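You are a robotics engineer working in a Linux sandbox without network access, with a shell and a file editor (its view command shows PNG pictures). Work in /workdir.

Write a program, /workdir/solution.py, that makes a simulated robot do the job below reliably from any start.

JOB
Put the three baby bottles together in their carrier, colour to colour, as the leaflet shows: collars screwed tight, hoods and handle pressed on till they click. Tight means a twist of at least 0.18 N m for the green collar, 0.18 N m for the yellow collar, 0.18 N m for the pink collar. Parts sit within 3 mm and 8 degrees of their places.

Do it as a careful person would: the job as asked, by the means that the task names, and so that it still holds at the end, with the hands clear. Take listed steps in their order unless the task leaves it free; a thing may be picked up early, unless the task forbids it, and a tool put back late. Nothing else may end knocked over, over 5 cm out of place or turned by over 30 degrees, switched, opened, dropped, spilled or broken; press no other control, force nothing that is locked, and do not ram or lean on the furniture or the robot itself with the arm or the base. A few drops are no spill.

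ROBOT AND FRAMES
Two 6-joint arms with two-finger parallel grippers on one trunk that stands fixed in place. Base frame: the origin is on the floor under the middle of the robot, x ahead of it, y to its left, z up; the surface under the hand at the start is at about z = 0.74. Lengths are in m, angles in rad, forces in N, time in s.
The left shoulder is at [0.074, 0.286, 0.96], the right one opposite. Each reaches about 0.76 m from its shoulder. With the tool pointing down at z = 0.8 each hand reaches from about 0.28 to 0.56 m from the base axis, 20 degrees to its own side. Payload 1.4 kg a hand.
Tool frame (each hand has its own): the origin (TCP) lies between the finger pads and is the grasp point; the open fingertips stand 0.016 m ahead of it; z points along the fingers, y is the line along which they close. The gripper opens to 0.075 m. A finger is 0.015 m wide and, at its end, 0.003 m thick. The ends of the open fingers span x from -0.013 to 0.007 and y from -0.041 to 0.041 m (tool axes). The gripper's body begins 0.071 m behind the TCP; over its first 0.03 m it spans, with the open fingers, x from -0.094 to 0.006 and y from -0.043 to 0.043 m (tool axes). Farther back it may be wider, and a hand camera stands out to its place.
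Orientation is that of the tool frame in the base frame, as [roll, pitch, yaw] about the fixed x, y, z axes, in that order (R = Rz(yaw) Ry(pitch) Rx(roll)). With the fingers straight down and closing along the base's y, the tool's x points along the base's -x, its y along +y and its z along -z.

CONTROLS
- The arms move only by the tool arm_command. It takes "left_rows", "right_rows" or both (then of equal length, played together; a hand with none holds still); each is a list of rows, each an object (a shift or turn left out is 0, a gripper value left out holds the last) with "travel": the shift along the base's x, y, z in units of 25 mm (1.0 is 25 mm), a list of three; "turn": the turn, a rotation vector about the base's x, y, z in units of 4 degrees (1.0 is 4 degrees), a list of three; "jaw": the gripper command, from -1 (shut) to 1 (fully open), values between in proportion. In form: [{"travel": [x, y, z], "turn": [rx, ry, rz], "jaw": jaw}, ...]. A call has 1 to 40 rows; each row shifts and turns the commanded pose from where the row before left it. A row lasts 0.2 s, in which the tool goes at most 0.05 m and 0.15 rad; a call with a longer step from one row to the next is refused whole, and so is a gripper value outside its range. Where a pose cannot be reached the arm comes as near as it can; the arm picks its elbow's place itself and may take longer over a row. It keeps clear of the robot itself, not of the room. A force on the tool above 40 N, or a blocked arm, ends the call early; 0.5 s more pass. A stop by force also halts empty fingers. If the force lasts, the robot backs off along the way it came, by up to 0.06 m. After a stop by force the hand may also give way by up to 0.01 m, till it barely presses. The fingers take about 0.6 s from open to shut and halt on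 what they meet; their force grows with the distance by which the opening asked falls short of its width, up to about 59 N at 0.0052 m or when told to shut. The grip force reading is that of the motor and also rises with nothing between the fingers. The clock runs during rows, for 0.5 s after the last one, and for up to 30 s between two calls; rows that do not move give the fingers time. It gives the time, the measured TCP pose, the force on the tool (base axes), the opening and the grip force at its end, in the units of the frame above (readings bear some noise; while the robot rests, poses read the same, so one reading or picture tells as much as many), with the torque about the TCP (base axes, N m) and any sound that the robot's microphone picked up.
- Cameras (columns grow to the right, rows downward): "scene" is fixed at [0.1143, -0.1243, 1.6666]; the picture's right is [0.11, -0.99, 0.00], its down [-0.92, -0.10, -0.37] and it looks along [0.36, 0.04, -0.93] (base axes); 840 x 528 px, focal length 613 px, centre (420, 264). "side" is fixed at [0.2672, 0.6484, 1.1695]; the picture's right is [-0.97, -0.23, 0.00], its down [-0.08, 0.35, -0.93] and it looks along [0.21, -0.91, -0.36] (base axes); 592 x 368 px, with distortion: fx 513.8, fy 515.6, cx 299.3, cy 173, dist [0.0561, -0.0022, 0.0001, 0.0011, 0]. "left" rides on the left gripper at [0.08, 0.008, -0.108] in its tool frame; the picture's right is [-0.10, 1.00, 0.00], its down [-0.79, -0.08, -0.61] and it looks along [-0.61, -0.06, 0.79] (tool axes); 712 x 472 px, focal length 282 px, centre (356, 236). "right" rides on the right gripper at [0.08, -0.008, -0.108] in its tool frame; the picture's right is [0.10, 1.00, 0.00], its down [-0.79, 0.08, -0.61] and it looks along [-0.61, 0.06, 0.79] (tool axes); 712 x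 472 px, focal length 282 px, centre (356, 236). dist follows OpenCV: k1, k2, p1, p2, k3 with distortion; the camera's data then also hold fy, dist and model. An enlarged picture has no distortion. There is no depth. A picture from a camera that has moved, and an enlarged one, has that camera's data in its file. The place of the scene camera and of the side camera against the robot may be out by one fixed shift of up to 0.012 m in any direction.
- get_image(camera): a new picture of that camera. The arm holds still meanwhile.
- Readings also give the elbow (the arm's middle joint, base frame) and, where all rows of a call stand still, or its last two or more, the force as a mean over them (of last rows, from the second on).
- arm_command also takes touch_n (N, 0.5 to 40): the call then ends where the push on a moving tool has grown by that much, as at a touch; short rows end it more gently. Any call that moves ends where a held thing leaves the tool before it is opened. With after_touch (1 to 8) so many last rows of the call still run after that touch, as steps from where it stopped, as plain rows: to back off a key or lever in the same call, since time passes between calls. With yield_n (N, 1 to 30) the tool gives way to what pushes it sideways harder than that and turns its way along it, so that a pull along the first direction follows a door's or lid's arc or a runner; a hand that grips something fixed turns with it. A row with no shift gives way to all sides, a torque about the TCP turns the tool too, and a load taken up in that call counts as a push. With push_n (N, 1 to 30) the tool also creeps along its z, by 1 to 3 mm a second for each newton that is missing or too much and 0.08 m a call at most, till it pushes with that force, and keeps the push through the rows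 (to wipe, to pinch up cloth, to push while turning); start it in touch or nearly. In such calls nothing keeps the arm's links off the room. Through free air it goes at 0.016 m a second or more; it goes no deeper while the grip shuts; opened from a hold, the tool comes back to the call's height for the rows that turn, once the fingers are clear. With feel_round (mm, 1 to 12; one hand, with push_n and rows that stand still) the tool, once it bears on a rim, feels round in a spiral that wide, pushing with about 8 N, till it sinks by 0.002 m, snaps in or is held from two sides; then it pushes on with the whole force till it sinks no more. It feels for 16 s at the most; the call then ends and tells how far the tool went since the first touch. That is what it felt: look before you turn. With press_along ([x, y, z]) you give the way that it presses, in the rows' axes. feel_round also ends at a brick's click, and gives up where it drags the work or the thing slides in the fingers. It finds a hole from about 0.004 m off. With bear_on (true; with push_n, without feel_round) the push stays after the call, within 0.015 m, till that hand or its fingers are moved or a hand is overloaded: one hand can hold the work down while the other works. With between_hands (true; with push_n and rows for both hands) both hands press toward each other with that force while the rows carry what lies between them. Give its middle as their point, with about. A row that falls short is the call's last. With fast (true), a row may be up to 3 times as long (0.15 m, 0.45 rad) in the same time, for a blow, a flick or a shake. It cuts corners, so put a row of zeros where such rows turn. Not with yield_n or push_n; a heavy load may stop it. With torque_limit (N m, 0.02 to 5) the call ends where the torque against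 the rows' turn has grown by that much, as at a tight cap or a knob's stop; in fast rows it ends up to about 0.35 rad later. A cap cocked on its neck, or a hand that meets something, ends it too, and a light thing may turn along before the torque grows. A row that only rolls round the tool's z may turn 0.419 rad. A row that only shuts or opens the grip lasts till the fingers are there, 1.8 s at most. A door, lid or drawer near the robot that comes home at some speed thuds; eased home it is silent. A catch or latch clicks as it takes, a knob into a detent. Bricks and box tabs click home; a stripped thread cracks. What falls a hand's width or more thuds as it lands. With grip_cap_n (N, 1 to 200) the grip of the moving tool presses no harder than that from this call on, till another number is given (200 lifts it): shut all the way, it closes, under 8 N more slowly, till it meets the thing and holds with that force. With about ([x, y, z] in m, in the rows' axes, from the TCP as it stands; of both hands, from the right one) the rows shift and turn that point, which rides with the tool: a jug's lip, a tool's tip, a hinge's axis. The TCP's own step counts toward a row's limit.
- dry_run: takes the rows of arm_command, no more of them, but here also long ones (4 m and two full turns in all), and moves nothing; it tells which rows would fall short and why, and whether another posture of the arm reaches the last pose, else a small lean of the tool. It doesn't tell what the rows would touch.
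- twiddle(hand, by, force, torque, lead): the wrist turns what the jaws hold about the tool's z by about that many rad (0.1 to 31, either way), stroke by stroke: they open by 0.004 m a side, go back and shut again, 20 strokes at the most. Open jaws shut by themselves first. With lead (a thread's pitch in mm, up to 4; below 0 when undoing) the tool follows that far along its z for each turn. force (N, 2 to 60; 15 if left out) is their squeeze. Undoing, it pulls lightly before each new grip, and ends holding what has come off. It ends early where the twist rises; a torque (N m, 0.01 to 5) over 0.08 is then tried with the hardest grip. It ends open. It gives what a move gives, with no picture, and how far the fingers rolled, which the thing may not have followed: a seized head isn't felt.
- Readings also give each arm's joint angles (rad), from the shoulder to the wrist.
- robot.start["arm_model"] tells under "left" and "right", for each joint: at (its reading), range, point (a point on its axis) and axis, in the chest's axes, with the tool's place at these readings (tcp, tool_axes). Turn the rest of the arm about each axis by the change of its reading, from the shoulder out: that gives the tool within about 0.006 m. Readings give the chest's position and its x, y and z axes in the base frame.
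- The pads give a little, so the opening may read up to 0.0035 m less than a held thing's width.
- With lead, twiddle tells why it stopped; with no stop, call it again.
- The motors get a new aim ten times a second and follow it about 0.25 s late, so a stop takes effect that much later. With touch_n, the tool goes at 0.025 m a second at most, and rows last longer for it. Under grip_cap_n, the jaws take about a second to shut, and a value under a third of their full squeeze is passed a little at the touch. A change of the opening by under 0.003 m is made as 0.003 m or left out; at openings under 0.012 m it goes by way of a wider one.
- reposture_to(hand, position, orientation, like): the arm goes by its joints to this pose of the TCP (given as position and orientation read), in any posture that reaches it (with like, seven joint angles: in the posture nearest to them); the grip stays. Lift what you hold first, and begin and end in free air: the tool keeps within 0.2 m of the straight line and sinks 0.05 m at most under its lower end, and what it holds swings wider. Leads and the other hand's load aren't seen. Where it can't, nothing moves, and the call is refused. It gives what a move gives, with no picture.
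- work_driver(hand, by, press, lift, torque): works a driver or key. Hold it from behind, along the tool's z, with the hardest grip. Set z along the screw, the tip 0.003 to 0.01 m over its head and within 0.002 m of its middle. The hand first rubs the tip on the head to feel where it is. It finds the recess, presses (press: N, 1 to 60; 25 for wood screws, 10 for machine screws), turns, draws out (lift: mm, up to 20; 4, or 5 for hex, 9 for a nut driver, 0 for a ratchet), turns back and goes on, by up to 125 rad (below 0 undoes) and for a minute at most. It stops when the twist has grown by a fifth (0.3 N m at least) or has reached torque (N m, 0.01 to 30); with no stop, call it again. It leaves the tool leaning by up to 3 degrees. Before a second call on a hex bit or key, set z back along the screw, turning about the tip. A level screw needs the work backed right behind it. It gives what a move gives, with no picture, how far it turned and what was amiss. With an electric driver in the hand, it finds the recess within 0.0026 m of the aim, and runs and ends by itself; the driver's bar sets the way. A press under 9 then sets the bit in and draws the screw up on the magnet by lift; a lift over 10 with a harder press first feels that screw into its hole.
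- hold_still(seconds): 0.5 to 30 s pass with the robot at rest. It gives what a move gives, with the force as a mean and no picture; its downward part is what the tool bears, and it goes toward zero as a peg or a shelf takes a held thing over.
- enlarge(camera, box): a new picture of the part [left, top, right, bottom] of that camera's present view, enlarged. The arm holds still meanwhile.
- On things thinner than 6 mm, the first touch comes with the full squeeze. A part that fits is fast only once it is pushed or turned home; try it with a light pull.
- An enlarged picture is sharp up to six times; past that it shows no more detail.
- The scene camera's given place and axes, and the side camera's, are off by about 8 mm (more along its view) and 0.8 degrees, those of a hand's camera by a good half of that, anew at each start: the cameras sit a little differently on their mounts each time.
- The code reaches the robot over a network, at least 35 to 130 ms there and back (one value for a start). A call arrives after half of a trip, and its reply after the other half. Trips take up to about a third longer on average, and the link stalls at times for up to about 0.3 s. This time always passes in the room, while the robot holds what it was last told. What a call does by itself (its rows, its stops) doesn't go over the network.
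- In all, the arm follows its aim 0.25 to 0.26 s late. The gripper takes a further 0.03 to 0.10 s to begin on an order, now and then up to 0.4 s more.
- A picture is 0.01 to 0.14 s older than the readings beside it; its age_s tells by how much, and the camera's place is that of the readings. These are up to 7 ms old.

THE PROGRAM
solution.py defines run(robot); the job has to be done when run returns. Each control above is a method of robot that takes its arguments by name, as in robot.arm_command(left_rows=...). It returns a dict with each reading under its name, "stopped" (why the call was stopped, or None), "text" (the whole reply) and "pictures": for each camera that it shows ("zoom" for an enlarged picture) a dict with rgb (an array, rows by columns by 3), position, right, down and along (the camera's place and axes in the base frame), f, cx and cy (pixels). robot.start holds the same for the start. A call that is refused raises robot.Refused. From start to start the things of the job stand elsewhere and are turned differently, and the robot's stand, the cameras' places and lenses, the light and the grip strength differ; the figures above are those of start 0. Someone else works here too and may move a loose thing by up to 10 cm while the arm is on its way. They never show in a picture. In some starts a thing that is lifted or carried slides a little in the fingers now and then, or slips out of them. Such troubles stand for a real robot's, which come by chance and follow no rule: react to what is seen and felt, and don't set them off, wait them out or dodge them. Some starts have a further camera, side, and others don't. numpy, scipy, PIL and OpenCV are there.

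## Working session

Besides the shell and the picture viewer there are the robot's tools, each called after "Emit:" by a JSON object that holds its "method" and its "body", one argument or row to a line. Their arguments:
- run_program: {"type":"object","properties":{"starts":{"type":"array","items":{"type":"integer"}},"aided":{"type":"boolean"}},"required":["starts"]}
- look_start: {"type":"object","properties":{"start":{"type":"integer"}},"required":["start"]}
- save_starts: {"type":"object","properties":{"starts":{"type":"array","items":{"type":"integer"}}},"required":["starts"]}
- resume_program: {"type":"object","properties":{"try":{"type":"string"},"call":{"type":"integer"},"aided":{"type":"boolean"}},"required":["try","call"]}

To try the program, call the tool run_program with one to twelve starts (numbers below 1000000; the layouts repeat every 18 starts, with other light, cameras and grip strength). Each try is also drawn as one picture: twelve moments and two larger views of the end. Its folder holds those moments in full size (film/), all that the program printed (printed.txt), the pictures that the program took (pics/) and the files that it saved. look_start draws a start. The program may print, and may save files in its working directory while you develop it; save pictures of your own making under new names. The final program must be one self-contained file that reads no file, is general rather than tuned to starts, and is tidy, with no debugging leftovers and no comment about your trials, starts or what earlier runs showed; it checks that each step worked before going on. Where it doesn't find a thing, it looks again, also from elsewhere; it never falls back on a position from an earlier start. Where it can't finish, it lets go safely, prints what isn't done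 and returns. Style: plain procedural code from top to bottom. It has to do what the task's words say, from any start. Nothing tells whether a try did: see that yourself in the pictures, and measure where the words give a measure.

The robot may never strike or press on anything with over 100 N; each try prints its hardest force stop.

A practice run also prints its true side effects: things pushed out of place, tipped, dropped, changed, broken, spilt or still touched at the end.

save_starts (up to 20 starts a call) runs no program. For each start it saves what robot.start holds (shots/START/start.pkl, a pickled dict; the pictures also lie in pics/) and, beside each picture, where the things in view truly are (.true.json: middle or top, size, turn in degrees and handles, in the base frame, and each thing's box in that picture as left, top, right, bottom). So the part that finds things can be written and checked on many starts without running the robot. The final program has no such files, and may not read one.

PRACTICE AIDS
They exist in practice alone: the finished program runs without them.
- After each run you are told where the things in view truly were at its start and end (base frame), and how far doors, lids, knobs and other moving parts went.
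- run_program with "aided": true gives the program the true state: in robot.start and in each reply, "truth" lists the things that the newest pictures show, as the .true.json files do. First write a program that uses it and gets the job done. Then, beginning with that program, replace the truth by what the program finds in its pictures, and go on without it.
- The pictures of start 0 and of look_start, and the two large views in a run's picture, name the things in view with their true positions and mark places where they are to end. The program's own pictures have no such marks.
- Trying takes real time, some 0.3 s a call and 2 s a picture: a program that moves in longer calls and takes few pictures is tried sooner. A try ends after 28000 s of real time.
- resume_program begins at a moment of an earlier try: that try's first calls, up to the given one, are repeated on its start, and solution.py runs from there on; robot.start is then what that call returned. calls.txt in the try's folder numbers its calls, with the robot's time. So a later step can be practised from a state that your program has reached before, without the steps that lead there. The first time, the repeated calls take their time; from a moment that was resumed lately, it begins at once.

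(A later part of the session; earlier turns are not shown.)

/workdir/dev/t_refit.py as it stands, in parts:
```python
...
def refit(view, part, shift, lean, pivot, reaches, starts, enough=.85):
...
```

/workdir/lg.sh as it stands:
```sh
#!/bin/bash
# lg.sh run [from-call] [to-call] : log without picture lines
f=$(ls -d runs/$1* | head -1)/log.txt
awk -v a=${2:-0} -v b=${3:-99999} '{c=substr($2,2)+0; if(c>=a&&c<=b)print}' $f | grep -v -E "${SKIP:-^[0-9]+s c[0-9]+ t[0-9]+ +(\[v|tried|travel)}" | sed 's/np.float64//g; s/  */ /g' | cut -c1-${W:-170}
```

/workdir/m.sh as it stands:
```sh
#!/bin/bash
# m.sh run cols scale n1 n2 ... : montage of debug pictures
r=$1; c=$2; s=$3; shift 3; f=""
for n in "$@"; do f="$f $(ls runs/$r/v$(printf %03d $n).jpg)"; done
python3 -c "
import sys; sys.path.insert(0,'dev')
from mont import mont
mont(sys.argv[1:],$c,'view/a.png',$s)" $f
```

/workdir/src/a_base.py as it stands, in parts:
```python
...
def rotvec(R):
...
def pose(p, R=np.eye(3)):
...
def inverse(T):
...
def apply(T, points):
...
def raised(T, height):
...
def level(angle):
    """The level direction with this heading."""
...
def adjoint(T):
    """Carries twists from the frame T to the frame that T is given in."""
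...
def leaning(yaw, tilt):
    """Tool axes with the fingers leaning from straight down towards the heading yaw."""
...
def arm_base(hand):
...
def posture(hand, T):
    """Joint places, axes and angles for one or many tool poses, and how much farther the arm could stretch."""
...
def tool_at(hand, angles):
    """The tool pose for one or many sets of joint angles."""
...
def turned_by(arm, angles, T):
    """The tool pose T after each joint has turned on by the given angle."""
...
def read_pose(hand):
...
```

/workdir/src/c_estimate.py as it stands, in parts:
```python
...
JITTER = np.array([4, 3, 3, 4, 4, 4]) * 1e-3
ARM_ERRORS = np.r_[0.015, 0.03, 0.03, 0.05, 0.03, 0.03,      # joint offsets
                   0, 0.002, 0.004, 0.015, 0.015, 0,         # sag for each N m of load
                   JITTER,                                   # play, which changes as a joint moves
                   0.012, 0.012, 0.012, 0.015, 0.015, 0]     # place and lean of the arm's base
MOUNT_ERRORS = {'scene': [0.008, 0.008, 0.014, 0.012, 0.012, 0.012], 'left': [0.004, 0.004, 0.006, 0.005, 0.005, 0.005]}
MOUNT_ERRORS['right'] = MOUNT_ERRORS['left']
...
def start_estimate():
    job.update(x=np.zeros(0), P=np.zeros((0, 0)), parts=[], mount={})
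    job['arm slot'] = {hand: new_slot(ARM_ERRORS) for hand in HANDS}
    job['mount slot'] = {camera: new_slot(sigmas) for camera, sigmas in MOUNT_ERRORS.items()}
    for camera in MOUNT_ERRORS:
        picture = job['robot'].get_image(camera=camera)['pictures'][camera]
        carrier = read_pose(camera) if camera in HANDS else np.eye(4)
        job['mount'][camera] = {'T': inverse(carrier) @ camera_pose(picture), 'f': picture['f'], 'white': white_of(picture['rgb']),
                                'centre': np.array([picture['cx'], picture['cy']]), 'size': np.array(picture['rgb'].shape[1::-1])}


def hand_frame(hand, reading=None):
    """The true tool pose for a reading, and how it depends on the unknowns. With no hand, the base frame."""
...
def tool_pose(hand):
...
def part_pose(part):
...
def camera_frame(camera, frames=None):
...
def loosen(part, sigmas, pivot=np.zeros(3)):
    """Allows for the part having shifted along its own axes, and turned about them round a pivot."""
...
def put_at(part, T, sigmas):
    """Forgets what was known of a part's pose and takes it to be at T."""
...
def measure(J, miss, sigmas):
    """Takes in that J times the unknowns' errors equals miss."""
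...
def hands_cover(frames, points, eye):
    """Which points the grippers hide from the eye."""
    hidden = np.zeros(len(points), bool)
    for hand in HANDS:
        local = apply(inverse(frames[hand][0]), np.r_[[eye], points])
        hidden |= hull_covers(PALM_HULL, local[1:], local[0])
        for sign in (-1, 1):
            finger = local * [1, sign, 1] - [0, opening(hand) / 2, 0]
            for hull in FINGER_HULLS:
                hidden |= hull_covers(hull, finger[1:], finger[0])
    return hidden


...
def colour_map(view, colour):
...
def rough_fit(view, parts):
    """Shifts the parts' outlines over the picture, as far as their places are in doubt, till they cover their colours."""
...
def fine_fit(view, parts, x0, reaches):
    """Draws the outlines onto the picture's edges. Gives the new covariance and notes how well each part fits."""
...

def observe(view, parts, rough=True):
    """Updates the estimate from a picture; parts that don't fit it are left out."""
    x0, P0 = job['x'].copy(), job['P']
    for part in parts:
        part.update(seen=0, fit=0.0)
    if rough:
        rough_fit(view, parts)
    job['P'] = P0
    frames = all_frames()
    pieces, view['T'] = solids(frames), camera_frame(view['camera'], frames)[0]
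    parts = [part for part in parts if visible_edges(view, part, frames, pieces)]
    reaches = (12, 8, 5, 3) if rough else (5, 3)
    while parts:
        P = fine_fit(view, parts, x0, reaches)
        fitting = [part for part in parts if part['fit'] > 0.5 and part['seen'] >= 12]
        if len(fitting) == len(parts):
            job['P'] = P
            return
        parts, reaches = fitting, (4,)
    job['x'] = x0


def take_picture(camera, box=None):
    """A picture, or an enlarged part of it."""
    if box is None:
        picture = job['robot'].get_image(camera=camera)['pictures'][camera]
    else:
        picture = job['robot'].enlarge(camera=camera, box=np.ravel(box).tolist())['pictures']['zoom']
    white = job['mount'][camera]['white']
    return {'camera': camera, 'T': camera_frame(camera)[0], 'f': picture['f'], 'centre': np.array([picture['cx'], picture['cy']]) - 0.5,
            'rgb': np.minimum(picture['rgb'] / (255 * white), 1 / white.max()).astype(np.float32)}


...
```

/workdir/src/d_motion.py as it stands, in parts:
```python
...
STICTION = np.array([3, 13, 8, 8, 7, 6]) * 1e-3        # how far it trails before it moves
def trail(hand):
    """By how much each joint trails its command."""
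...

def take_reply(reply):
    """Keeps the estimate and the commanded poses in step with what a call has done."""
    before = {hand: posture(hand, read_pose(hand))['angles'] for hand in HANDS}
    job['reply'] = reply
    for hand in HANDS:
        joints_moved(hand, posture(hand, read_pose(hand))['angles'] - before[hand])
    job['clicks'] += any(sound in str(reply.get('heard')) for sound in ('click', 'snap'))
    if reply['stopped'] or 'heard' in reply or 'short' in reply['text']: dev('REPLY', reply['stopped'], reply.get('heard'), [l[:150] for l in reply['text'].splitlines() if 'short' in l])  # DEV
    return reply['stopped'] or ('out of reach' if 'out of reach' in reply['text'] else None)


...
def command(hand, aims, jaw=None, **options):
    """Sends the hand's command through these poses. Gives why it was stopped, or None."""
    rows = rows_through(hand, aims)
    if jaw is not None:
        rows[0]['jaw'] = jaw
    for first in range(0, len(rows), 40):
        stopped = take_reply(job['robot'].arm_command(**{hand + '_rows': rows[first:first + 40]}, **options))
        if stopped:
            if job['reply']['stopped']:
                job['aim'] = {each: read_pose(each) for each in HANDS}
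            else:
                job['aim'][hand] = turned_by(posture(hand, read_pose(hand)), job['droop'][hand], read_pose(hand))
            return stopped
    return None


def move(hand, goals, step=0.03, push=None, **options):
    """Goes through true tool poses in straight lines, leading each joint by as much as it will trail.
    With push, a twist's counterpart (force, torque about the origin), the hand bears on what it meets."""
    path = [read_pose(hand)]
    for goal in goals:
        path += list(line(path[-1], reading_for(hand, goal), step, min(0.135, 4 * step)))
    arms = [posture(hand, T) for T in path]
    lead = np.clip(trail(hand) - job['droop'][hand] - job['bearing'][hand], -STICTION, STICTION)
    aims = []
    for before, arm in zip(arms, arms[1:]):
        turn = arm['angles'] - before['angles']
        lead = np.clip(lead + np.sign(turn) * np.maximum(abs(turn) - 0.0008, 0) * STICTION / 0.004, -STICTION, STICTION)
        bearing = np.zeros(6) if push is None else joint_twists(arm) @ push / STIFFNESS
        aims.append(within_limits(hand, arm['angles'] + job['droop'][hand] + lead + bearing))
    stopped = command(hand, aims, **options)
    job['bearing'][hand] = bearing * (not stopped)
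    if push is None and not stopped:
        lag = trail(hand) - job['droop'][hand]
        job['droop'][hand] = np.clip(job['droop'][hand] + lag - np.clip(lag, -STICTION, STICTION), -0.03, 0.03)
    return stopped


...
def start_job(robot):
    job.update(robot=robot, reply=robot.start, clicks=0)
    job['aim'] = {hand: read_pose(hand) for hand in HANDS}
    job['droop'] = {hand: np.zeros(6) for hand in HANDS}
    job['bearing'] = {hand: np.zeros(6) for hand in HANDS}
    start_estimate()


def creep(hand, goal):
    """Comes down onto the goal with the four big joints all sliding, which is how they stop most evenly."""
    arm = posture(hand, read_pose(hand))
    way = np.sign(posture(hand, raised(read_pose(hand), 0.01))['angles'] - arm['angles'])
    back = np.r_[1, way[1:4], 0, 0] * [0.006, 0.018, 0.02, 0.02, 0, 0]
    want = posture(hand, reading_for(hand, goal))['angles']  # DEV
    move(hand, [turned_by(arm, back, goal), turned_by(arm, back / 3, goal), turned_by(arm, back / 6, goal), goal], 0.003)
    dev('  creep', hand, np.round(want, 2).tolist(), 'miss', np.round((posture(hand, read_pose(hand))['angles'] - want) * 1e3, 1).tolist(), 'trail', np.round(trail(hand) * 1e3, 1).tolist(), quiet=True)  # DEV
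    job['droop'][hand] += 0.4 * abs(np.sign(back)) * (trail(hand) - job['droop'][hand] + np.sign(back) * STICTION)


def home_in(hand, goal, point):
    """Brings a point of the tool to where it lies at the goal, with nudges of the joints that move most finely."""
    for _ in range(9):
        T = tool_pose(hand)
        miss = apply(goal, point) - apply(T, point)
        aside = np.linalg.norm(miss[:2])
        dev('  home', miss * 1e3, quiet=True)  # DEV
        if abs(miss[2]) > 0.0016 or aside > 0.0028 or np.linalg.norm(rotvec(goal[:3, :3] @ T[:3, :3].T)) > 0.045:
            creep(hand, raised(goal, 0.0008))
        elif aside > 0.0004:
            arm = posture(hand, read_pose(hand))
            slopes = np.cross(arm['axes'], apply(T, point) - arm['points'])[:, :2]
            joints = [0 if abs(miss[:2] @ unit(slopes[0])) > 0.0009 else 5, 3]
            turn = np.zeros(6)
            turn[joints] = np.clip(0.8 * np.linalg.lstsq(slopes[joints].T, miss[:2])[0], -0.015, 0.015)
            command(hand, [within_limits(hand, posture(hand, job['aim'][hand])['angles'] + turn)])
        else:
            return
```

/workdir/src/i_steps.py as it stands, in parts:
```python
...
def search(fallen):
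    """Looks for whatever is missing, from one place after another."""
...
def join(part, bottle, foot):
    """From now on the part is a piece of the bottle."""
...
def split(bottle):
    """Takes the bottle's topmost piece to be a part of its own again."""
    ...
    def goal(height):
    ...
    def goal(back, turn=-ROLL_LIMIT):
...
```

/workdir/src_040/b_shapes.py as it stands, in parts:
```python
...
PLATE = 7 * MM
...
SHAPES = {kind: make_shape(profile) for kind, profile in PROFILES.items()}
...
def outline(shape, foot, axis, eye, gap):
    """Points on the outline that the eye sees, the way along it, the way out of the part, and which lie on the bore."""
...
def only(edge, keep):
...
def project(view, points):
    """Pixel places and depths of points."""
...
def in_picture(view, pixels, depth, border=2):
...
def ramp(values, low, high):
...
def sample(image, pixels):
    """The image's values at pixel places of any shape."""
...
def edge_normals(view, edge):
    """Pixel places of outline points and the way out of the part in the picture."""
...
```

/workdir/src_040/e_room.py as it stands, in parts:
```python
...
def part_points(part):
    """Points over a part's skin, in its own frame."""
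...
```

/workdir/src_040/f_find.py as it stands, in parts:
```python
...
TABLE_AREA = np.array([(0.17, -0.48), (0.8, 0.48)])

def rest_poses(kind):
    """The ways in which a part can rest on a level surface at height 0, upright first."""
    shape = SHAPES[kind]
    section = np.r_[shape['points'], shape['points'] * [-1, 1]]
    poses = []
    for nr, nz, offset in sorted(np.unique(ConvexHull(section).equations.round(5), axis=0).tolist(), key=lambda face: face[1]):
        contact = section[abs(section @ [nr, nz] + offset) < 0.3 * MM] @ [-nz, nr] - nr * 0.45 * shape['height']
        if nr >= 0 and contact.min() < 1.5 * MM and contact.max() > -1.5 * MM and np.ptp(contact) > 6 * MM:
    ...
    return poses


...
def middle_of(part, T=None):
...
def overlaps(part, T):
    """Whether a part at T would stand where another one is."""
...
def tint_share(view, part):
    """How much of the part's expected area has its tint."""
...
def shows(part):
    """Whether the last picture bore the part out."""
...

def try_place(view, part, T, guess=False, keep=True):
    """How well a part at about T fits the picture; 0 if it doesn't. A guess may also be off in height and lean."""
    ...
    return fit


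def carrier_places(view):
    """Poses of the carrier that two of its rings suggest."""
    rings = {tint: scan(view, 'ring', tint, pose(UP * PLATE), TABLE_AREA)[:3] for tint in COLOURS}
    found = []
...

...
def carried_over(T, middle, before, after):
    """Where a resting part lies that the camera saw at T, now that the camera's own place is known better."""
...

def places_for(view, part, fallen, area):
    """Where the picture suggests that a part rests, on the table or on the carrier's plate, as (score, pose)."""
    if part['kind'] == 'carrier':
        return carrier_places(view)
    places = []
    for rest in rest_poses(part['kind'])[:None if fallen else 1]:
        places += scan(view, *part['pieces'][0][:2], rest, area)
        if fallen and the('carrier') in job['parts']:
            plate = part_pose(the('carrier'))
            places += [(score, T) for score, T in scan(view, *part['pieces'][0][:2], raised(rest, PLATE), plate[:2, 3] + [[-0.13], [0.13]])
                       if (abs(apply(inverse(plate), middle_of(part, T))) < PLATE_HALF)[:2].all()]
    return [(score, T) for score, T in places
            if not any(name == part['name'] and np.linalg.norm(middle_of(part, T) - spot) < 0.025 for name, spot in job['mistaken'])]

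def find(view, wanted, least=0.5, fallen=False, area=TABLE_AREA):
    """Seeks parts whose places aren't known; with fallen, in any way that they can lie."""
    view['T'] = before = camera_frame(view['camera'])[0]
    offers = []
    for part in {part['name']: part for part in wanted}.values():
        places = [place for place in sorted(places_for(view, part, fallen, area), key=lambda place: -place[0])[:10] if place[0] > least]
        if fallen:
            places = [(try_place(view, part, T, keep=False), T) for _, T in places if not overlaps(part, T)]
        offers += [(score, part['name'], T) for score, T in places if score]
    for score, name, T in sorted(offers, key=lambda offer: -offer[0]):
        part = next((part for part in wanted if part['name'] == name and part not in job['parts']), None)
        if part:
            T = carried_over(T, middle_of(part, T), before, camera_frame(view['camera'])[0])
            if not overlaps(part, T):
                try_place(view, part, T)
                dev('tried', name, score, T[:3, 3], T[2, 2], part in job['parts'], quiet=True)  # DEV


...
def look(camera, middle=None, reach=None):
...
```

View /workdir/view/a.png

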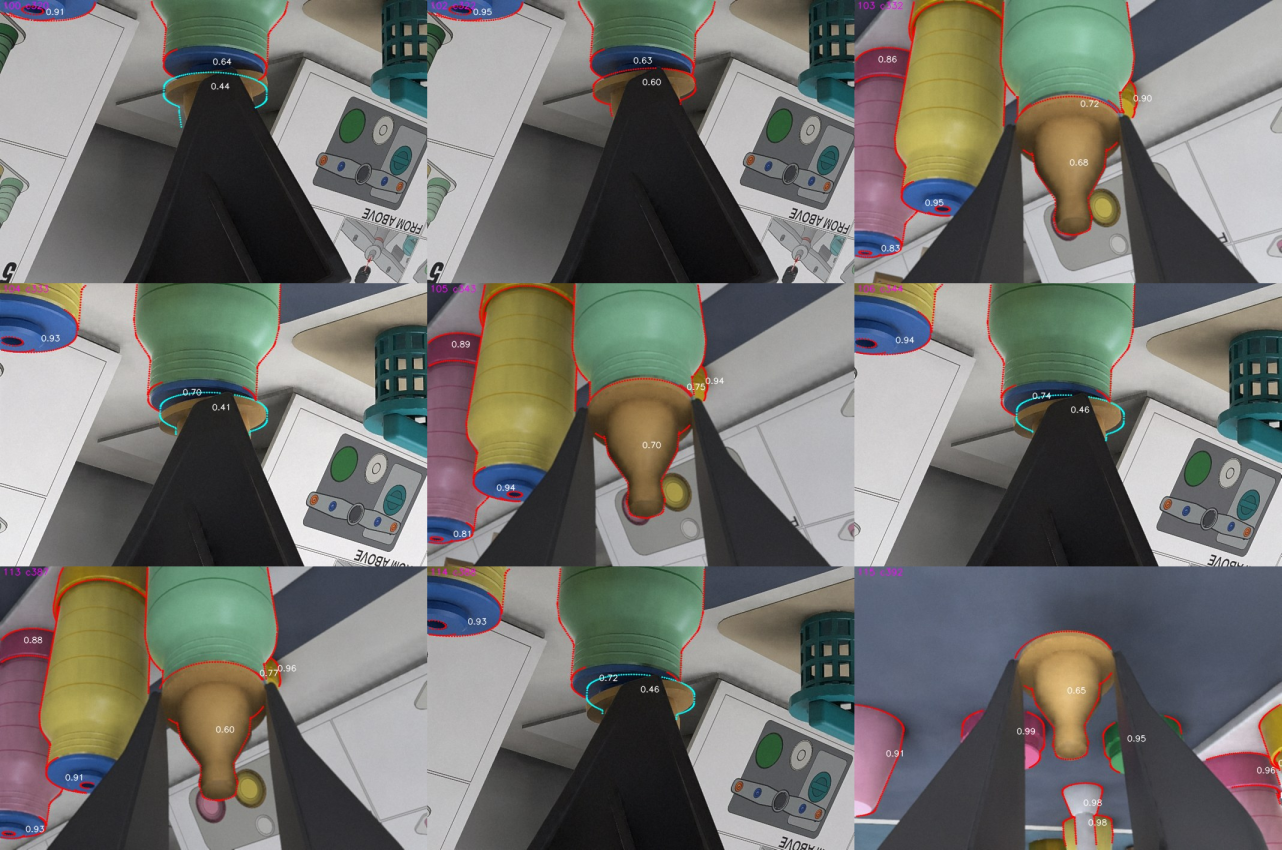

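```bash
cd /workdir; SKIP='tried' W=190 ./lg.sh 040_start40 300 345 | cut -d' ' -f2,4- | head -70
```

```text
c300 creep left [-0.51, 0.29, 1.96, 0.15, -0.06, 0.03] miss [1.0, 4.6, 5.7, 2.6, -2.6, 2.0] trail [-6.3, 24.0, -37.9, 23.4, 12.2, -10.7]
c300 home [ 2.6 -1.5 3.4]
c301 creep left [-0.51, 0.29, 1.96, 0.15, -0.06, 0.03] miss [-2.4, -0.3, 17.6, -9.6, -0.3, -0.8] trail [-4.0, 27.4, -46.6, 32.8, 12.5, -9.9]
c301 home [ 3.9 -0.9 4. ]
c302 creep left [-0.52, 0.29, 1.96, 0.15, -0.06, 0.03] miss [0.9, 4.6, 4.8, 3.4, -3.9, -2.2] trail [-4.4, 22.8, -36.8, 23.1, 16.4, -7.5]
c302 home [ 2.7 -1.1 3.1]
c303 creep left [-0.52, 0.29, 1.96, 0.15, -0.06, 0.03] miss [-1.0, -1.8, 20.8, -11.5, 0.8, -3.2] trail [-4.1, 27.3, -48.6, 33.7, 15.8, -4.0]
c303 home [ 4. -1.8 4.2]
c304 creep left [-0.52, 0.29, 1.96, 0.15, -0.06, 0.03] miss [-1.5, -3.7, 13.3, 3.0, 0.7, -0.5] trail [-3.2, 30.7, -45.7, 23.4, 15.0, -3.0]
c304 pre [-4.6 1.9 -0.2]
c305 [v89 left bo0.87/90 te0.37/153 bo0.60/172 ca0.33/15 bo0.88/309]
c305 refit amber teat 0.42
c305 refit green bottle 0.71
c306 [v90 right te0.19/121 bo0.75/177 bo0.89/100]
c306 refit amber teat 0.18
c306 off [-4.6 4.3 -0.7] 0.8 False 0.18 0.75
c307 [v91 left bo0.91/94 te0.37/152 bo0.65/142 bo0.88/278]
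c307 refit amber teat 0.37
c308 [v92 right te0.22/121 bo0.70/142 bo0.95/80]
c308 refit amber teat 0.37
c309 [v93 left bo0.88/94 te0.37/156 bo0.69/139 bo0.87/278]
c309 refit amber teat 0.37
c310 [v94 right te0.46/92 bo0.62/174 bo0.95/81]
c310 refit amber teat 0.46
c311 [v95 left bo0.88/94 te0.48/165 bo0.69/139 bo0.87/277]
c311 refit amber teat 0.49
c312 [v96 right te0.56/101 bo0.64/158 bo0.93/81]
c312 refit amber teat 0.56
c312 home [ 6.3 -3.5 -1.5]
c313 creep left [-0.51, 0.44, 1.69, 0.47, -0.08, 0.03] miss [-0.6, -6.5, 14.4, -16.2, 4.9, 4.7] trail [-2.8, 37.0, -45.8, 38.8, 5.7, -8.2]
c313 home [-0.542 -0.409 -0.495]
c314 home [ 0.073 1.062 -0.978]
c315 home [-0.81 0.429 -0.671]
c316 home [ 0.177 0.02 -0.337]
c316 pre [-0.2 -0. 2.7]
c317 [v97 left bo0.84/96 co0.97/63 te0.39/151 bo0.69/174 ca0.69/59 bo0.88/323]
c317 refit amber teat 0.33
c318 [v98 right te0.40/112 bo0.52/181 bo0.94/110]
c318 refit amber teat 0.42
c318 refit green bottle 0.67
c318 off [-0.7 -0.2 3.4] 0.6 False 0.42 0.67
c319 [v99 left bo0.87/148 co0.97/58 te0.40/154 bo0.70/136 ca0.67/64 bo0.88/283]
c319 refit amber teat 0.42
c320 [v100 right te0.44/113 bo0.64/144 bo0.91/88]
c320 refit amber teat 0.44
c321 [v101 left bo0.93/150 co1.00/58 te0.52/162 bo0.72/138 ca0.70/63 bo0.87/283]
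c321 refit amber teat 0.53
c322 [v102 right te0.60/115 bo0.63/137 bo0.95/88]
c322 home [-0.9 -2.4 1.7]
c323 creep left [-0.53, 0.52, 1.54, 0.62, -0.03, 0.02] miss [5.1, -2.9, 18.4, -4.3, -4.1, 2.6] trail [-8.9, 39.8, -49.7, 32.9, 24.5, -11.1]
c323 home [ 3.3 -3.6 3.3]
c324 creep left [-0.53, 0.52, 1.54, 0.62, -0.03, 0.02] miss [-1.4, -2.2, 19.2, -12.1, 2.3, 1.0] trail [-7.4, 41.9, -52.3, 38.4, 21.8, -12.2]
c324 home [ 2.6 -1.3 3.3]
c325 creep left [-0.53, 0.52, 1.54, 0.62, -0.03, 0.02] miss [-1.0, 0.4, 16.0, -9.5, 5.1, -4.9] trail [-6.2, 41.6, -50.2, 38.2, 17.3, -7.6]
c325 home [ 2.3 -1.6 3.6]
c326 creep left [-0.53, 0.52, 1.54, 0.62, -0.03, 0.02] miss [-2.5, -1.1, 19.6, -8.5, 5.7, -2.0] trail [-3.4, 43.3, -53.7, 37.8, 11.2, -5.3]
c326 home [ 3.6 -1.9 4.1]
c327 creep left [-0.53, 0.52, 1.54, 0.62, -0.03, 0.02] miss [-1.1, 2.5, 17.4, -12.7, 3.1, 0.9] trail [-0.9, 40.5, -52.1, 41.0, 7.0, -6.1]
c327 home [ 2.2 -1.4 4.8]
c328 creep left [-0.53, 0.52, 1.54, 0.62, -0.03, 0.02] miss [0.2, 0.5, 19.1, -11.2, 1.6, 1.9] trail [-1.0, 41.4, -52.9, 40.6, 6.1, -8.3]
c328 home [ 2.6 -2. 4.5]
c329 creep left [-0.53, 0.52, 1.54, 0.62, -0.03, 0.02] miss [-0.9, 5.2, 14.3, -9.0, 2.1, 0.9] trail [-0.7, 37.0, -49.6, 39.5, 3.9, -8.9]
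c329 home [ 2.4 -1.4 5.2]
c330 creep left [-0.53, 0.52, 1.54, 0.62, -0.03, 0.02] miss [0.4, 1.7, 18.5, -9.7, 0.4, 0.2] trail [-1.0, 38.2, -51.9, 39.0, 3.4, -9.4]
c330 home [ 3. -2. 4.9]
c331 creep left [-0.53, 0.52, 1.54, 0.62, -0.03, 0.02] miss [1.9, 0.7, 15.1, -3.1, -4.2, 1.5] trail [-3.5, 38.7, -49.7, 32.8, 7.6, -10.9]
c331 pre [-3.5 2.1 -1.4]
c332 [v103 left bo0.83/99 co0.90/39 te0.68/170 bo0.72/167 ca0.86/146 bo0.95/239]
c333 [v104 right te0.41/109 bo0.70/171 bo0.93/110]
c333 refit amber teat 0.41
```

```bash
cd /workdir; SKIP='tried' W=190 ./lg.sh 040_start40 283 300 | cut -d' ' -f2,4- | head -40;  ./m.sh 040_start40 3 0.6 85 86 87 88 89 90
```

```text
c283 [v85 left te0.91/197]
c286 at amber teat left tilt 39 turn -20 miss [ 3.3 -4.9 5.4] 0.91
c289 [v86 left te0.61/153]
c289 held [ 2.2 -1.6 20.8] [2. 0.4] 0.0287 0.61
c289 travel left [0.454 0.077 0.901] (51, (0.7427946587106897)) 15
c290 travel right [ 0.338 -0.06 0.928] (5, (0.5186579156017628)) 16
c292 [v87 left ]
c293 [v88 right bo0.90/52 te0.98/90 bo0.90/236 bo0.88/176]
c293 <over c293>
c295 home [ 3.9 -1.7 -3.7]
c296 creep left [-0.51, 0.29, 1.96, 0.15, -0.06, 0.03] miss [-1.6, -3.3, 21.2, -10.5, 7.7, -1.2] trail [-6.1, 29.5, -43.8, 33.4, 20.1, -8.1]
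c296 home [ 3.7 -2.8 3.9]
c297 creep left [-0.51, 0.29, 1.96, 0.15, -0.06, 0.03] miss [-2.4, 4.4, 6.2, 2.1, 5.2, -0.2] trail [-3.7, 24.8, -36.2, 23.7, 12.5, -8.1]
c297 home [ 2.7 -1.4 3.5]
c298 creep left [-0.51, 0.29, 1.96, 0.15, -0.06, 0.03] miss [-0.0, -0.4, 16.0, -7.0, 3.0, -0.2] trail [-3.4, 28.2, -44.1, 30.2, 9.9, -7.8]
c298 home [ 3.1 -2.4 3.7]
c299 creep left [-0.51, 0.29, 1.96, 0.15, -0.06, 0.03] miss [0.1, -0.1, 16.8, -6.8, -0.2, 1.3] trail [-4.6, 28.6, -47.9, 32.4, 9.8, -8.8]
c299 home [ 3.6 -2.1 4.1]
c300 creep left [-0.51, 0.29, 1.96, 0.15, -0.06, 0.03] miss [1.0, 4.6, 5.7, 2.6, -2.6, 2.0] trail [-6.3, 24.0, -37.9, 23.4, 12.2, -10.7]
c300 home [ 2.6 -1.5 3.4]
```

View /workdir/view/a.png

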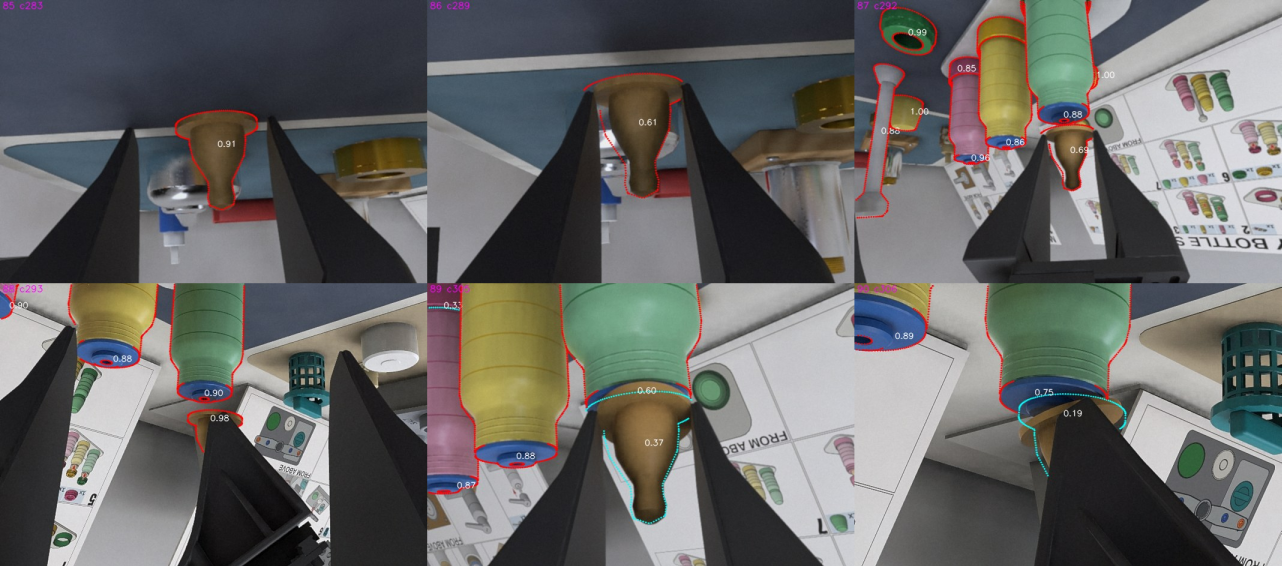

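```bash
cd /workdir; for r in 40 37 39; do echo start $r; grep -E "creep|REPLY" runs/040_start$r/log.txt | python3 -c "
import sys,re,numpy as np
acc={'left':[],'right':[]}
def flush():
    for h in acc:
        if acc[h]: print('   ',h,len(acc[h]),np.median(acc[h],0).round().tolist()); acc[h]=[]
for l in sys.stdin:
    if 'REPLY' in l:
        flush(); print(' '.join(l.split()[1:2]+l.split()[4:])[:110])
    else:
        h=l.split()[4]; acc[h].append(eval(l.split('trail')[1]))
flush()
"; done
```

```text
start 40
    left 16 [-2.0, 14.0, 1.0, -2.0, -0.0, 0.0]
    right 11 [-1.0, 17.0, -2.0, -1.0, 1.0, -3.0]
c247 None None ["left hand out of reach, approached as far as the arm can: row 1 (row 1: the arm would meet th
    left 116 [0.0, 28.0, -44.0, 24.0, 3.0, -6.0]
    right 13 [-1.0, 16.0, 0.0, -3.0, 2.0, -6.0]
c751 stopped in row 19 (right hand): the torque grew by the amount asked; the commanded pose is now the measur
    left 1 [-5.0, 9.0, 2.0, -12.0, 9.0, -3.0]
    right 5 [1.0, 14.0, 10.0, -11.0, -2.0, 9.0]
c894 stopped in row 18 (left hand): the torque grew by the amount asked; the commanded pose is now the measure
c911 stopped in row 16 (left hand): the torque grew by the amount asked; the commanded pose is now the measure
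    right 10 [-2.0, 15.0, 2.0, -6.0, 4.0, -9.0]
c1068 stopped in row 21 (right hand): the torque grew by the amount asked; the commanded pose is now the measu
    left 6 [1.0, 11.0, 4.0, -11.0, -3.0, -1.0]
    right 8 [-1.0, 20.0, -0.0, 2.0, -1.0, 3.0]
c1145 None snap []
    right 2 [-1.0, 11.0, -3.0, 5.0, -5.0, 2.0]
start 37
    left 22 [-1.0, 14.0, 7.0, -5.0, -2.0, -1.0]
    right 34 [-3.0, 13.0, 5.0, -6.0, 5.0, -2.0]
c497 stopped in row 25 (left hand): the torque grew by the amount asked; the commanded pose is now the measure
    right 12 [-2.0, 13.0, 3.0, -5.0, 4.0, -5.0]
c671 stopped in row 22 (left hand): the torque grew by the amount asked; the commanded pose is now the measure
    right 9 [-4.0, 12.0, 2.0, -8.0, 2.0, -2.0]
c828 stopped in row 27 (right hand): the torque grew by the amount asked; the commanded pose is now the measur
    left 4 [-5.0, 18.0, -4.0, -1.0, 3.0, -7.0]
    right 6 [-2.0, 14.0, 11.0, -12.0, -0.0, 6.0]
c902 None snap []
c904 stopped in row 1 (right hand): the arm was blocked (hand on something outside); the commanded pose is now
    right 1 [-4.0, 5.0, -6.0, -45.0, -2.0, -6.0]
c917 stopped in row 1 (right hand): the arm was blocked (hand on something outside); the commanded pose is now
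    right 1 [-2.0, 1.0, -11.0, -35.0, 4.0, -1.0]
c930 stopped in row 1 (right hand): the arm was blocked (hand on something outside); the commanded pose is now
start 39
    left 49 [-2.0, 14.0, 2.0, -6.0, 3.0, -1.0]
    right 42 [-3.0, 12.0, 7.0, -10.0, 2.0, -2.0]
c564 stopped in row 28 (right hand): the torque grew by the amount asked; the commanded pose is now the measur
    left 5 [-3.0, 11.0, 5.0, -11.0, -6.0, 2.0]
    right 6 [-1.0, 12.0, 9.0, -12.0, -6.0, 7.0]
c708 stopped in row 30 (left hand): the torque grew by the amount asked; the commanded pose is now the measure
    right 8 [-1.0, 10.0, 1.0, -13.0, 3.0, -11.0]
c782 None None ['right hand out of reach, approached as far as the arm can: row 18 (row 18: the arm is stretch
    right 6 [3.0, -44.0, 39.0, -22.0, 8.0, -6.0]
c817 None None ['right hand out of reach, approached as far as the arm can: row 5 (row 5: the arm is stretched
    right 9 [0.0, 16.0, -13.0, -2.0, -2.0, -4.0]
c947 stopped in row 23 (right hand): the torque grew by the amount asked; the commanded pose is now the measur
    left 2 [-2.0, 14.0, -2.0, -6.0, 7.0, -15.0]
    right 8 [-2.0, -17.0, 0.0, -4.0, 0.0, 3.0]
c1018 None snap []
c1019 stopped in row 1 (right hand): the arm was blocked (hand on something outside); the commanded pose is no
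    right 1 [0.0, -14.0, -17.0, -31.0, -14.0, -7.0]
c1031 stopped in row 1 (right hand): the arm was blocked (hand on something outside); the commanded pose is no
    right 1 [-2.0, -22.0, 21.0, -41.0, -5.0, -8.0]
c1043 stopped in row 1 (right hand): the arm was blocked (hand on something outside); the commanded pose is no
```

```bash
cd /workdir; cat > /tmp/ed.py <<'E'
def sub(path, a, b, n=1):
    path='/workdir/src/'+path
    s=open(path).read(); assert s.count(a)>=1,(path,a); assert n==0 or s.count(a)==1,('many',path,a); open(path,'w').write(s.replace(a,b))
def swap(path, name, new):
    """replace top-level def"""
    import re
    path='/workdir/src/'+path
    s=open(path).read(); m=re.search(r'^def '+name+r'\(.*?(?=^\S|\Z)',s.replace('def '+name+'(','def '+name+'(',1),re.S|re.M)
    i=s.index('def '+name+'('); assert i==0 or s[i-1]=='\n'
    m=re.search(r'\n\n\n(?=\S)',s[i:]); j=i+m.start() if m else len(s.rstrip('\n'))
    open(path,'w').write(s[:i]+new.strip('\n')+s[j:] if new else s[:i]+s[j+3:])
E
python3 - <<'E'
import sys; sys.path.insert(0,'/tmp')
from ed import *
C='c_estimate.py'
sub(C,'''ARM_ERRORS = np.r_[0.015, 0.03, 0.03, 0.05, 0.03, 0.03,      # joint offsets
                   0, 0.002, 0.004, 0.015, 0.015, 0,         # sag for each N m of load
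                   JITTER,                                   # play, which changes as a joint moves
                   0.012, 0.012, 0.012, 0.015, 0.015, 0]     # place and lean of the arm's base
''','''ARM_ERRORS = np.r_[0.015, 0.012, 0.015, 0.08, 0.035, 0.09,   # joint offsets
                   0, 0.001, 0.002, 0.006, 0.012, 0,         # sag for each N m of load
                   JITTER,                                   # play, which changes as a joint moves
                   0.03, 0.006, 0.006, 0.008, 0.01, 0]       # place and lean of the arm's base
USUAL_SAG = np.array([0, 0, 0, 0.011, 0.025, 0])
''')
sub(C,'''    job['mount slot'] = {camera''','''    job['mount slot'] = {camera''')
sub(C,'''    for camera in MOUNT_ERRORS:
        picture''','''    for hand in HANDS:
        job['x'][job['arm slot'][hand]][6:12] = USUAL_SAG
        ahead = pose(arm_base(hand) + [0.33, 0, -0.06], leaning(0, 0))   # here the errors all but cancel at the fingertips
        T, J = hand_frame(hand, ahead)
        measure((adjoint(pose(-T[:3, 3])) @ J)[:3], (ahead - T)[:3, 3], [0.003] * 3)
    for camera in MOUNT_ERRORS:
        picture''')
sub(C,'''def take_picture(''','''def refit(view, part, shift, lean, pivot):
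    """Seeks a part that may have shifted, and tipped about a pivot, starting from many leans. Keeps a clearly better fit."""
    best = (part['fit'], part['seen'], job['x'], job['P'].copy())
    least = max(part['fit'] + 0.1, 0.6)
    loosen(part, [shift] * 3 + [lean, lean, 0], pivot)
    x0, P0 = job['x'], job['P']
    for size, angle in [(0, 0)] + [(1, angle) for angle in range(0, 360, 90)] + [(2, angle) for angle in range(0, 360, 45)]:
        job['x'] = x0.copy()
        job['x'][part['slot']] += adjoint(pose(pivot))[:, 3:] @ (size * lean * level(angle * DEG))
        rough_fit(view, [part])
        job['P'] = P0
        P = fine_fit(view, [part], x0, (24, 16, 10, 6, 4, 3))
        if part['fit'] > max(best[0], least) and part['seen'] >= 30:
            best = (part['fit'], part['seen'], job['x'], P)
        if best[0] > 0.85:
            break
    part['fit'], part['seen'], job['x'], job['P'] = best


def take_picture(''')

D='d_motion.py'
sub(D,'''def take_reply(reply):
    """Keeps the estimate and the commanded poses in step with what a call has done."""''','''def set_trail(hand, angles):
    """The arm doesn't tell its command; from now on it is taken to lie this far from the joints' readings."""
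    job['aim'][hand] = tool_at(hand, posture(hand, read_pose(hand))['angles'] + angles)


def take_reply(reply):
    """Keeps the estimate and the commanded poses in step with what a call has done."""''')
sub(D,'''    return reply['stopped'] or ('out of reach' if 'out of reach' in reply['text'] else None)
''','''    if reply['stopped']:
        job['aim'] = {hand: read_pose(hand) for hand in HANDS}
        job['bearing'] = {hand: np.zeros(6) for hand in HANDS}
    return reply['stopped']
''')
sub(D,'''        stopped = take_reply(job['robot'].arm_command(**{hand + '_rows': rows[first:first + 40]}, **options))
        if stopped:
            if job['reply']['stopped']:
                job['aim'] = {each: read_pose(each) for each in HANDS}
            else:
                job['aim'][hand] = turned_by(posture(hand, read_pose(hand)), job['droop'][hand], read_pose(hand))
            return stopped
    return None''','''        if take_reply(job['robot'].arm_command(**{hand + '_rows': rows[first:first + 40]}, **options)):
            break
    return job['reply']['stopped']''')
sub(D,'''trail(hand) - job['droop'][hand] - job['bearing'][hand]''','''trail(hand) - job['bearing'][hand]''')
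sub(D,'''arm['angles'] + job['droop'][hand] + lead + bearing''','''arm['angles'] + lead + bearing''')
sub(D,'''    stopped = command(hand, aims, **options)
    job['bearing'][hand] = bearing * (not stopped)
    if push is None and not stopped:
        lag = trail(hand) - job['droop'][hand]
        job['droop'][hand] = np.clip(job['droop'][hand] + lag - np.clip(lag, -STICTION, STICTION), -0.03, 0.03)
    return stopped''','''    job['bearing'][hand] = bearing
    stopped = command(hand, aims, **options)
    if push is None:
        set_trail(hand, np.clip(trail(hand), -STICTION, STICTION))
    return stopped''')
sub(D,'''    job['droop'] = {hand: np.zeros(6) for hand in HANDS}
''','')
sub(D,'''    job['droop'][hand] += 0.4 * abs(np.sign(back)) * (trail(hand) - job['droop'][hand] + np.sign(back) * STICTION)''',
'''    set_trail(hand, trail(hand) - 0.4 * abs(np.sign(back)) * (trail(hand) + np.sign(back) * STICTION))''')
swap(D,'settle','''
def distance_to(hand, goal):
    return np.linalg.norm((goal - tool_pose(hand))[:3, 3] * [1, 1, 0.7])


def turn_to(hand, goal):
    return np.linalg.norm(rotvec(goal[:3, :3] @ tool_pose(hand)[:3, :3].T))


def settle(hand, goal, tolerance, tries=3):
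    """Corrects the tool's place in free air till it is within tolerance of the goal."""
    for _ in range(tries):
        if distance_to(hand, goal) > tolerance or turn_to(hand, goal) > 0.02:
            move(hand, [goal], 0.01)
''')
sub(D,'''    for _ in range(9):
        T = tool_pose(hand)''','''    creeps = 0
    for _ in range(9):
        T = tool_pose(hand)''')
sub(D,'''        if abs(miss[2]) > 0.0016 or aside > 0.0028 or np.linalg.norm(rotvec(goal[:3, :3] @ T[:3, :3].T)) > 0.045:
            creep(hand, raised(goal, 0.0008))
        elif aside > 0.0004:''','''        far = abs(miss[2]) > 0.0016 or aside > 0.0028 or turn_to(hand, goal) > 0.045
        if far and creeps < 4:
            creep(hand, raised(goal, 0.0008))
            creeps += 1
        elif not far and aside > 0.0004:''')

F='f_find.py'
swap(F,'rest_poses','''
def rest_poses(part, slope):
    """The poses in which a part's axis leans by this slope and its lowest point is at height 0."""
    R, count = rot([0, slope, 0]), 1 + int((16 + SHAPES[part['kind']]['height'] / 0.005) * np.sin(slope))
    return [pose(-(part_points(part) @ R[2]).min() * UP, rot(UP * 2 * np.pi * i / count) @ R) for i in range(count)]


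def tinted_spots(view, tint, radius, height, area):
    """The points at a height over an area that have some of the tint round them in the picture."""
    if ('near', tint) not in view:
        view['near', tint] = cv2.resize(colour_map(view, tint), None, fx=0.25, fy=0.25, interpolation=cv2.INTER_AREA)
    spots = np.stack(np.meshgrid(*(np.arange(low, high, 2.5 * MM) for low, high in area.T), [height]), -1)[:, :, 0]
    pixels, depth = project(view, spots)
    around = pixels[:, :, None] + (0.8 * radius * view['f'] / np.maximum(depth, 0.02))[..., None, None] * np.r_[[[0, 0]], np.eye(2), -np.eye(2)]
    return spots[in_picture(view, pixels, depth) & (sample(view['near', tint], around / 4).mean(-1) > 0.12)]


def outline_scores(view, tint, edge, shifts):
    """How well an outline bounds the tint when it is shifted by each of these."""
    scale = view['f'] / project(view, edge['points'][0])[1]
    normals = edge_normals(view, edge)[1] * max(1.5, 2 * MM * scale)
    spots = project(view, edge['points'] + shifts[:, None])[0]
    inside, outside = (sample(colour_map(view, tint), spots + sign * normals) for sign in (-1, 1))
    contrast = np.linalg.norm(sample(view['rgb'], spots - normals) - sample(view['rgb'], spots + normals), axis=2)
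    border = np.where(edge['bore'], 1, 1 - (0.2 if tint == 'white' else 0.7) * outside)
    return (inside * border * ramp(contrast, 0.02, 0.1)).mean(1)
''')
swap(F,'scan','''
def scan(view, kind, tint, rests, area):
    """Slides the outline of a shape, resting in ways that are equally high, over an area. Gives the best places as (score, pose)."""
    shape, found = SHAPES[kind], []
    spots = tinted_spots(view, tint, shape['radius'], TABLE + apply(rests[0], UP * shape['height'] / 2)[2], area)
    cells = np.floor(spots / 0.07) @ [1, 100, 0]
    for cell, rest in itertools.product(np.unique(cells), rests):
        half = rest[:3, 2] * shape['height'] / 2
        feet = spots[cells == cell] - half
        if shape['height'] > 0.1:
            feet = feet[sample(view['near', tint], project(view, feet[:, None] + np.outer((0.3, 0.6, 1.4), half))[0] / 4).mean(1) > 0.25]
        if len(feet):
            centre = feet.mean(0)
            edge = outline(shape, centre, rest[:3, 2], view['T'][:3, 3], (shape['radius'] + shape['height'] / 3) / 8)
            feet = feet[np.argsort(-outline_scores(view, tint, only(edge, slice(0, None, 4)), feet - centre))[:30]]
            scores = outline_scores(view, tint, edge, feet - centre)
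            found.append((scores.max(), pose(feet[scores.argmax()], rest[:3, :3])))
    return sorted((each for each in found if each[0] > 0.3), key=lambda each: -each[0])
''')
sub(F,'''scan(view, 'ring', tint, pose(UP * PLATE), TABLE_AREA)''','''scan(view, 'ring', tint, [pose(UP * PLATE)], TABLE_AREA)''')
swap(F,'places_for','''
def places_for(view, part, fallen, area):
    """Where the picture suggests that a part rests, best first, as (score, pose)."""
    if part['kind'] == 'carrier':
        return carrier_places(view)
    places = []
    for slope in np.arange(0, 181 if fallen else 1, 15) * DEG:
        places += scan(view, *part['pieces'][0][:2], rest_poses(part, slope), area)
    mistaken = [spot for name, spot in job['mistaken'] if name == part['name']]
    places = sorted(places, key=lambda place: -place[0])[:200]
    return [(score, T) for score, T in places if all(np.linalg.norm(middle_of(part, T) - spot) > 0.025 for spot in mistaken)]
''')
swap(F,'find','''
def find(view, wanted, least=0.5, fallen=False, area=TABLE_AREA):
    """Seeks parts whose places aren't known; with fallen, in any way that they can lie or lean."""
    view['T'] = before = camera_frame(view['camera'])[0]
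    offers = []
    for part in {part['name']: part for part in wanted}.values():
        places = (place for place in places_for(view, part, fallen, area) if place[0] > least and not overlaps(part, place[1]))
        for score, T in itertools.islice(places, 16):
            offers.append((try_place(view, part, T, fallen, keep=False) if fallen else score, part['name'], T))
    for score, name, T in sorted(offers, key=lambda offer: -offer[0]):
        part = next((part for part in wanted if part['name'] == name and part not in job['parts']), None)
        if part and score:
            T = carried_over(T, middle_of(part, T), before, camera_frame(view['camera'])[0])
            if not overlaps(part, T):
                try_place(view, part, T, fallen)
                dev('tried', name, score, T[:3, 3], T[2, 2], part in job['parts'], quiet=True)  # DEV
''')
swap(F,'try_place','''
def try_place(view, part, T, fallen, keep=True):
    """How well a part at about T fits the picture; 0 if it doesn't. If it has fallen, height and lean may be off too."""
    x, P, local = job['x'].copy(), job['P'].copy(), part['local']
    put_at(part, T, np.zeros(6))
    upright = adjoint(inverse(T) @ pose(middle_of(part, T)))
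    doubt = [0.015, 0.015, 0.006, 0.15, 0.15, 0.15] if fallen else [0.04, 0.04, 0.0003, 0.003, 0.003, 0.2]
    job['P'][part['slot'], part['slot']] = upright @ np.diag(np.square(doubt)) @ upright.T
    job['parts'].append(part)
    observe(view, [part], (12, 8, 5, 3) if fallen else (5, 3))
    fit = part['fit'] * (part['fit'] > (0.62 if part['colour'] == 'white' else 0.73) and part['seen'] >= 20 and tint_share(view, part) > 0.45)
    if not (fit and keep):
        job['parts'].pop()
        job.update(x=x, P=P)
        part.update(local=local, fit=0.0)
    return fit
''')
sub(C,'''def observe(view, parts, rough=True):
    """Updates the estimate from a picture; parts that don't fit it are left out."""''','''def observe(view, parts, reaches=None):
    """Updates the estimate from a picture; parts that don't fit it are left out. With reaches, only near by, in pixels."""''')
sub(C,'''    if rough:
        rough_fit(view, parts)''','''    if reaches is None:
        rough_fit(view, parts)
        reaches = (16, 10, 6, 4, 3)''')
sub(C,'''    reaches = (12, 8, 5, 3) if rough else (5, 3)
''','')
swap(F,'look_at','''
def pivot_of(part):
    """The point of its axis about which a part may tip: between the fingers, or else its foot."""
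    return apply(inverse(part_pose(part)), tool_pose(part['holder'])[:3, 3]) * UP if part['holder'] else np.zeros(3)


def look_at(parts, cameras, middle, reach):
    """Looks with each camera in turn. True if each of the parts was made out."""
    shown = []
    for camera in cameras:
        view = look(camera, middle, reach)
        for part in parts:
            if part['seen'] >= 30 and part['fit'] < 0.68:
                if part['loose'] and part['kind'] != 'carrier':
                    refit(view, part, 0.004, 0.18, pivot_of(part))
                elif part['fit'] < 0.6:
                    loosen(part, [0.001, 0.001, 0, 0.01, 0.01, 0.01 * (part['kind'] == 'carrier')])
                    observe(view, [part])
                dev('  refit', part['name'], part['fit'], view=view, quiet=True)  # DEV
        shown += [part for part in parts if shows(part)]
    return all(part in shown for part in parts)
''')
E
grep -n "observe(\|try_place(\|settle(" src/*.py | grep -v "^src/.*def "
```

```text
src/f_find.py:90:    observe(view, [part], (12, 8, 5, 3) if fallen else (5, 3))
src/f_find.py:141:            offers.append((try_place(view, part, T, fallen, keep=False) if fallen else score, part['name'], T))
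src/f_find.py:147:                try_place(view, part, T, fallen)
src/f_find.py:170:    observe(view, job['parts'])
src/f_find.py:191:                    observe(view, [part])
src/h_hands.py:76:    settle(hand, goal(0), 0.0015, 3)
src/h_hands.py:184:        settle(hand, hold_pose(in_hand(part), seat_point(seat) + above * UP, yaw), 0.003, 2)
src/i_steps.py:14:    observe(close_up(hand, tool_pose(hand)[:3, 3], 0.06), [add_part('fingers', 'black', np.eye(4), np.zeros(6), hand)])
src/i_steps.py:43:            if not any(try_place(view, part, T, guess=True) for T in part['guesses']):
src/i_steps.py:62:            observe(view, job['parts'])
src/i_steps.py:65:                any(try_place(view, part, T, guess=True) for T in part['guesses'])
src/i_steps.py:210:            settle(hand, grasp_pose(part_pose(collar)[:3, 3], grip, yaw, stroke['tilt']), 0.0015, 3)
src/i_steps.py:283:            settle(turner, goal(0), 0.002, 3)
src/i_steps.py:285:            settle(turner, goal(0), 0.0015, 3)
```

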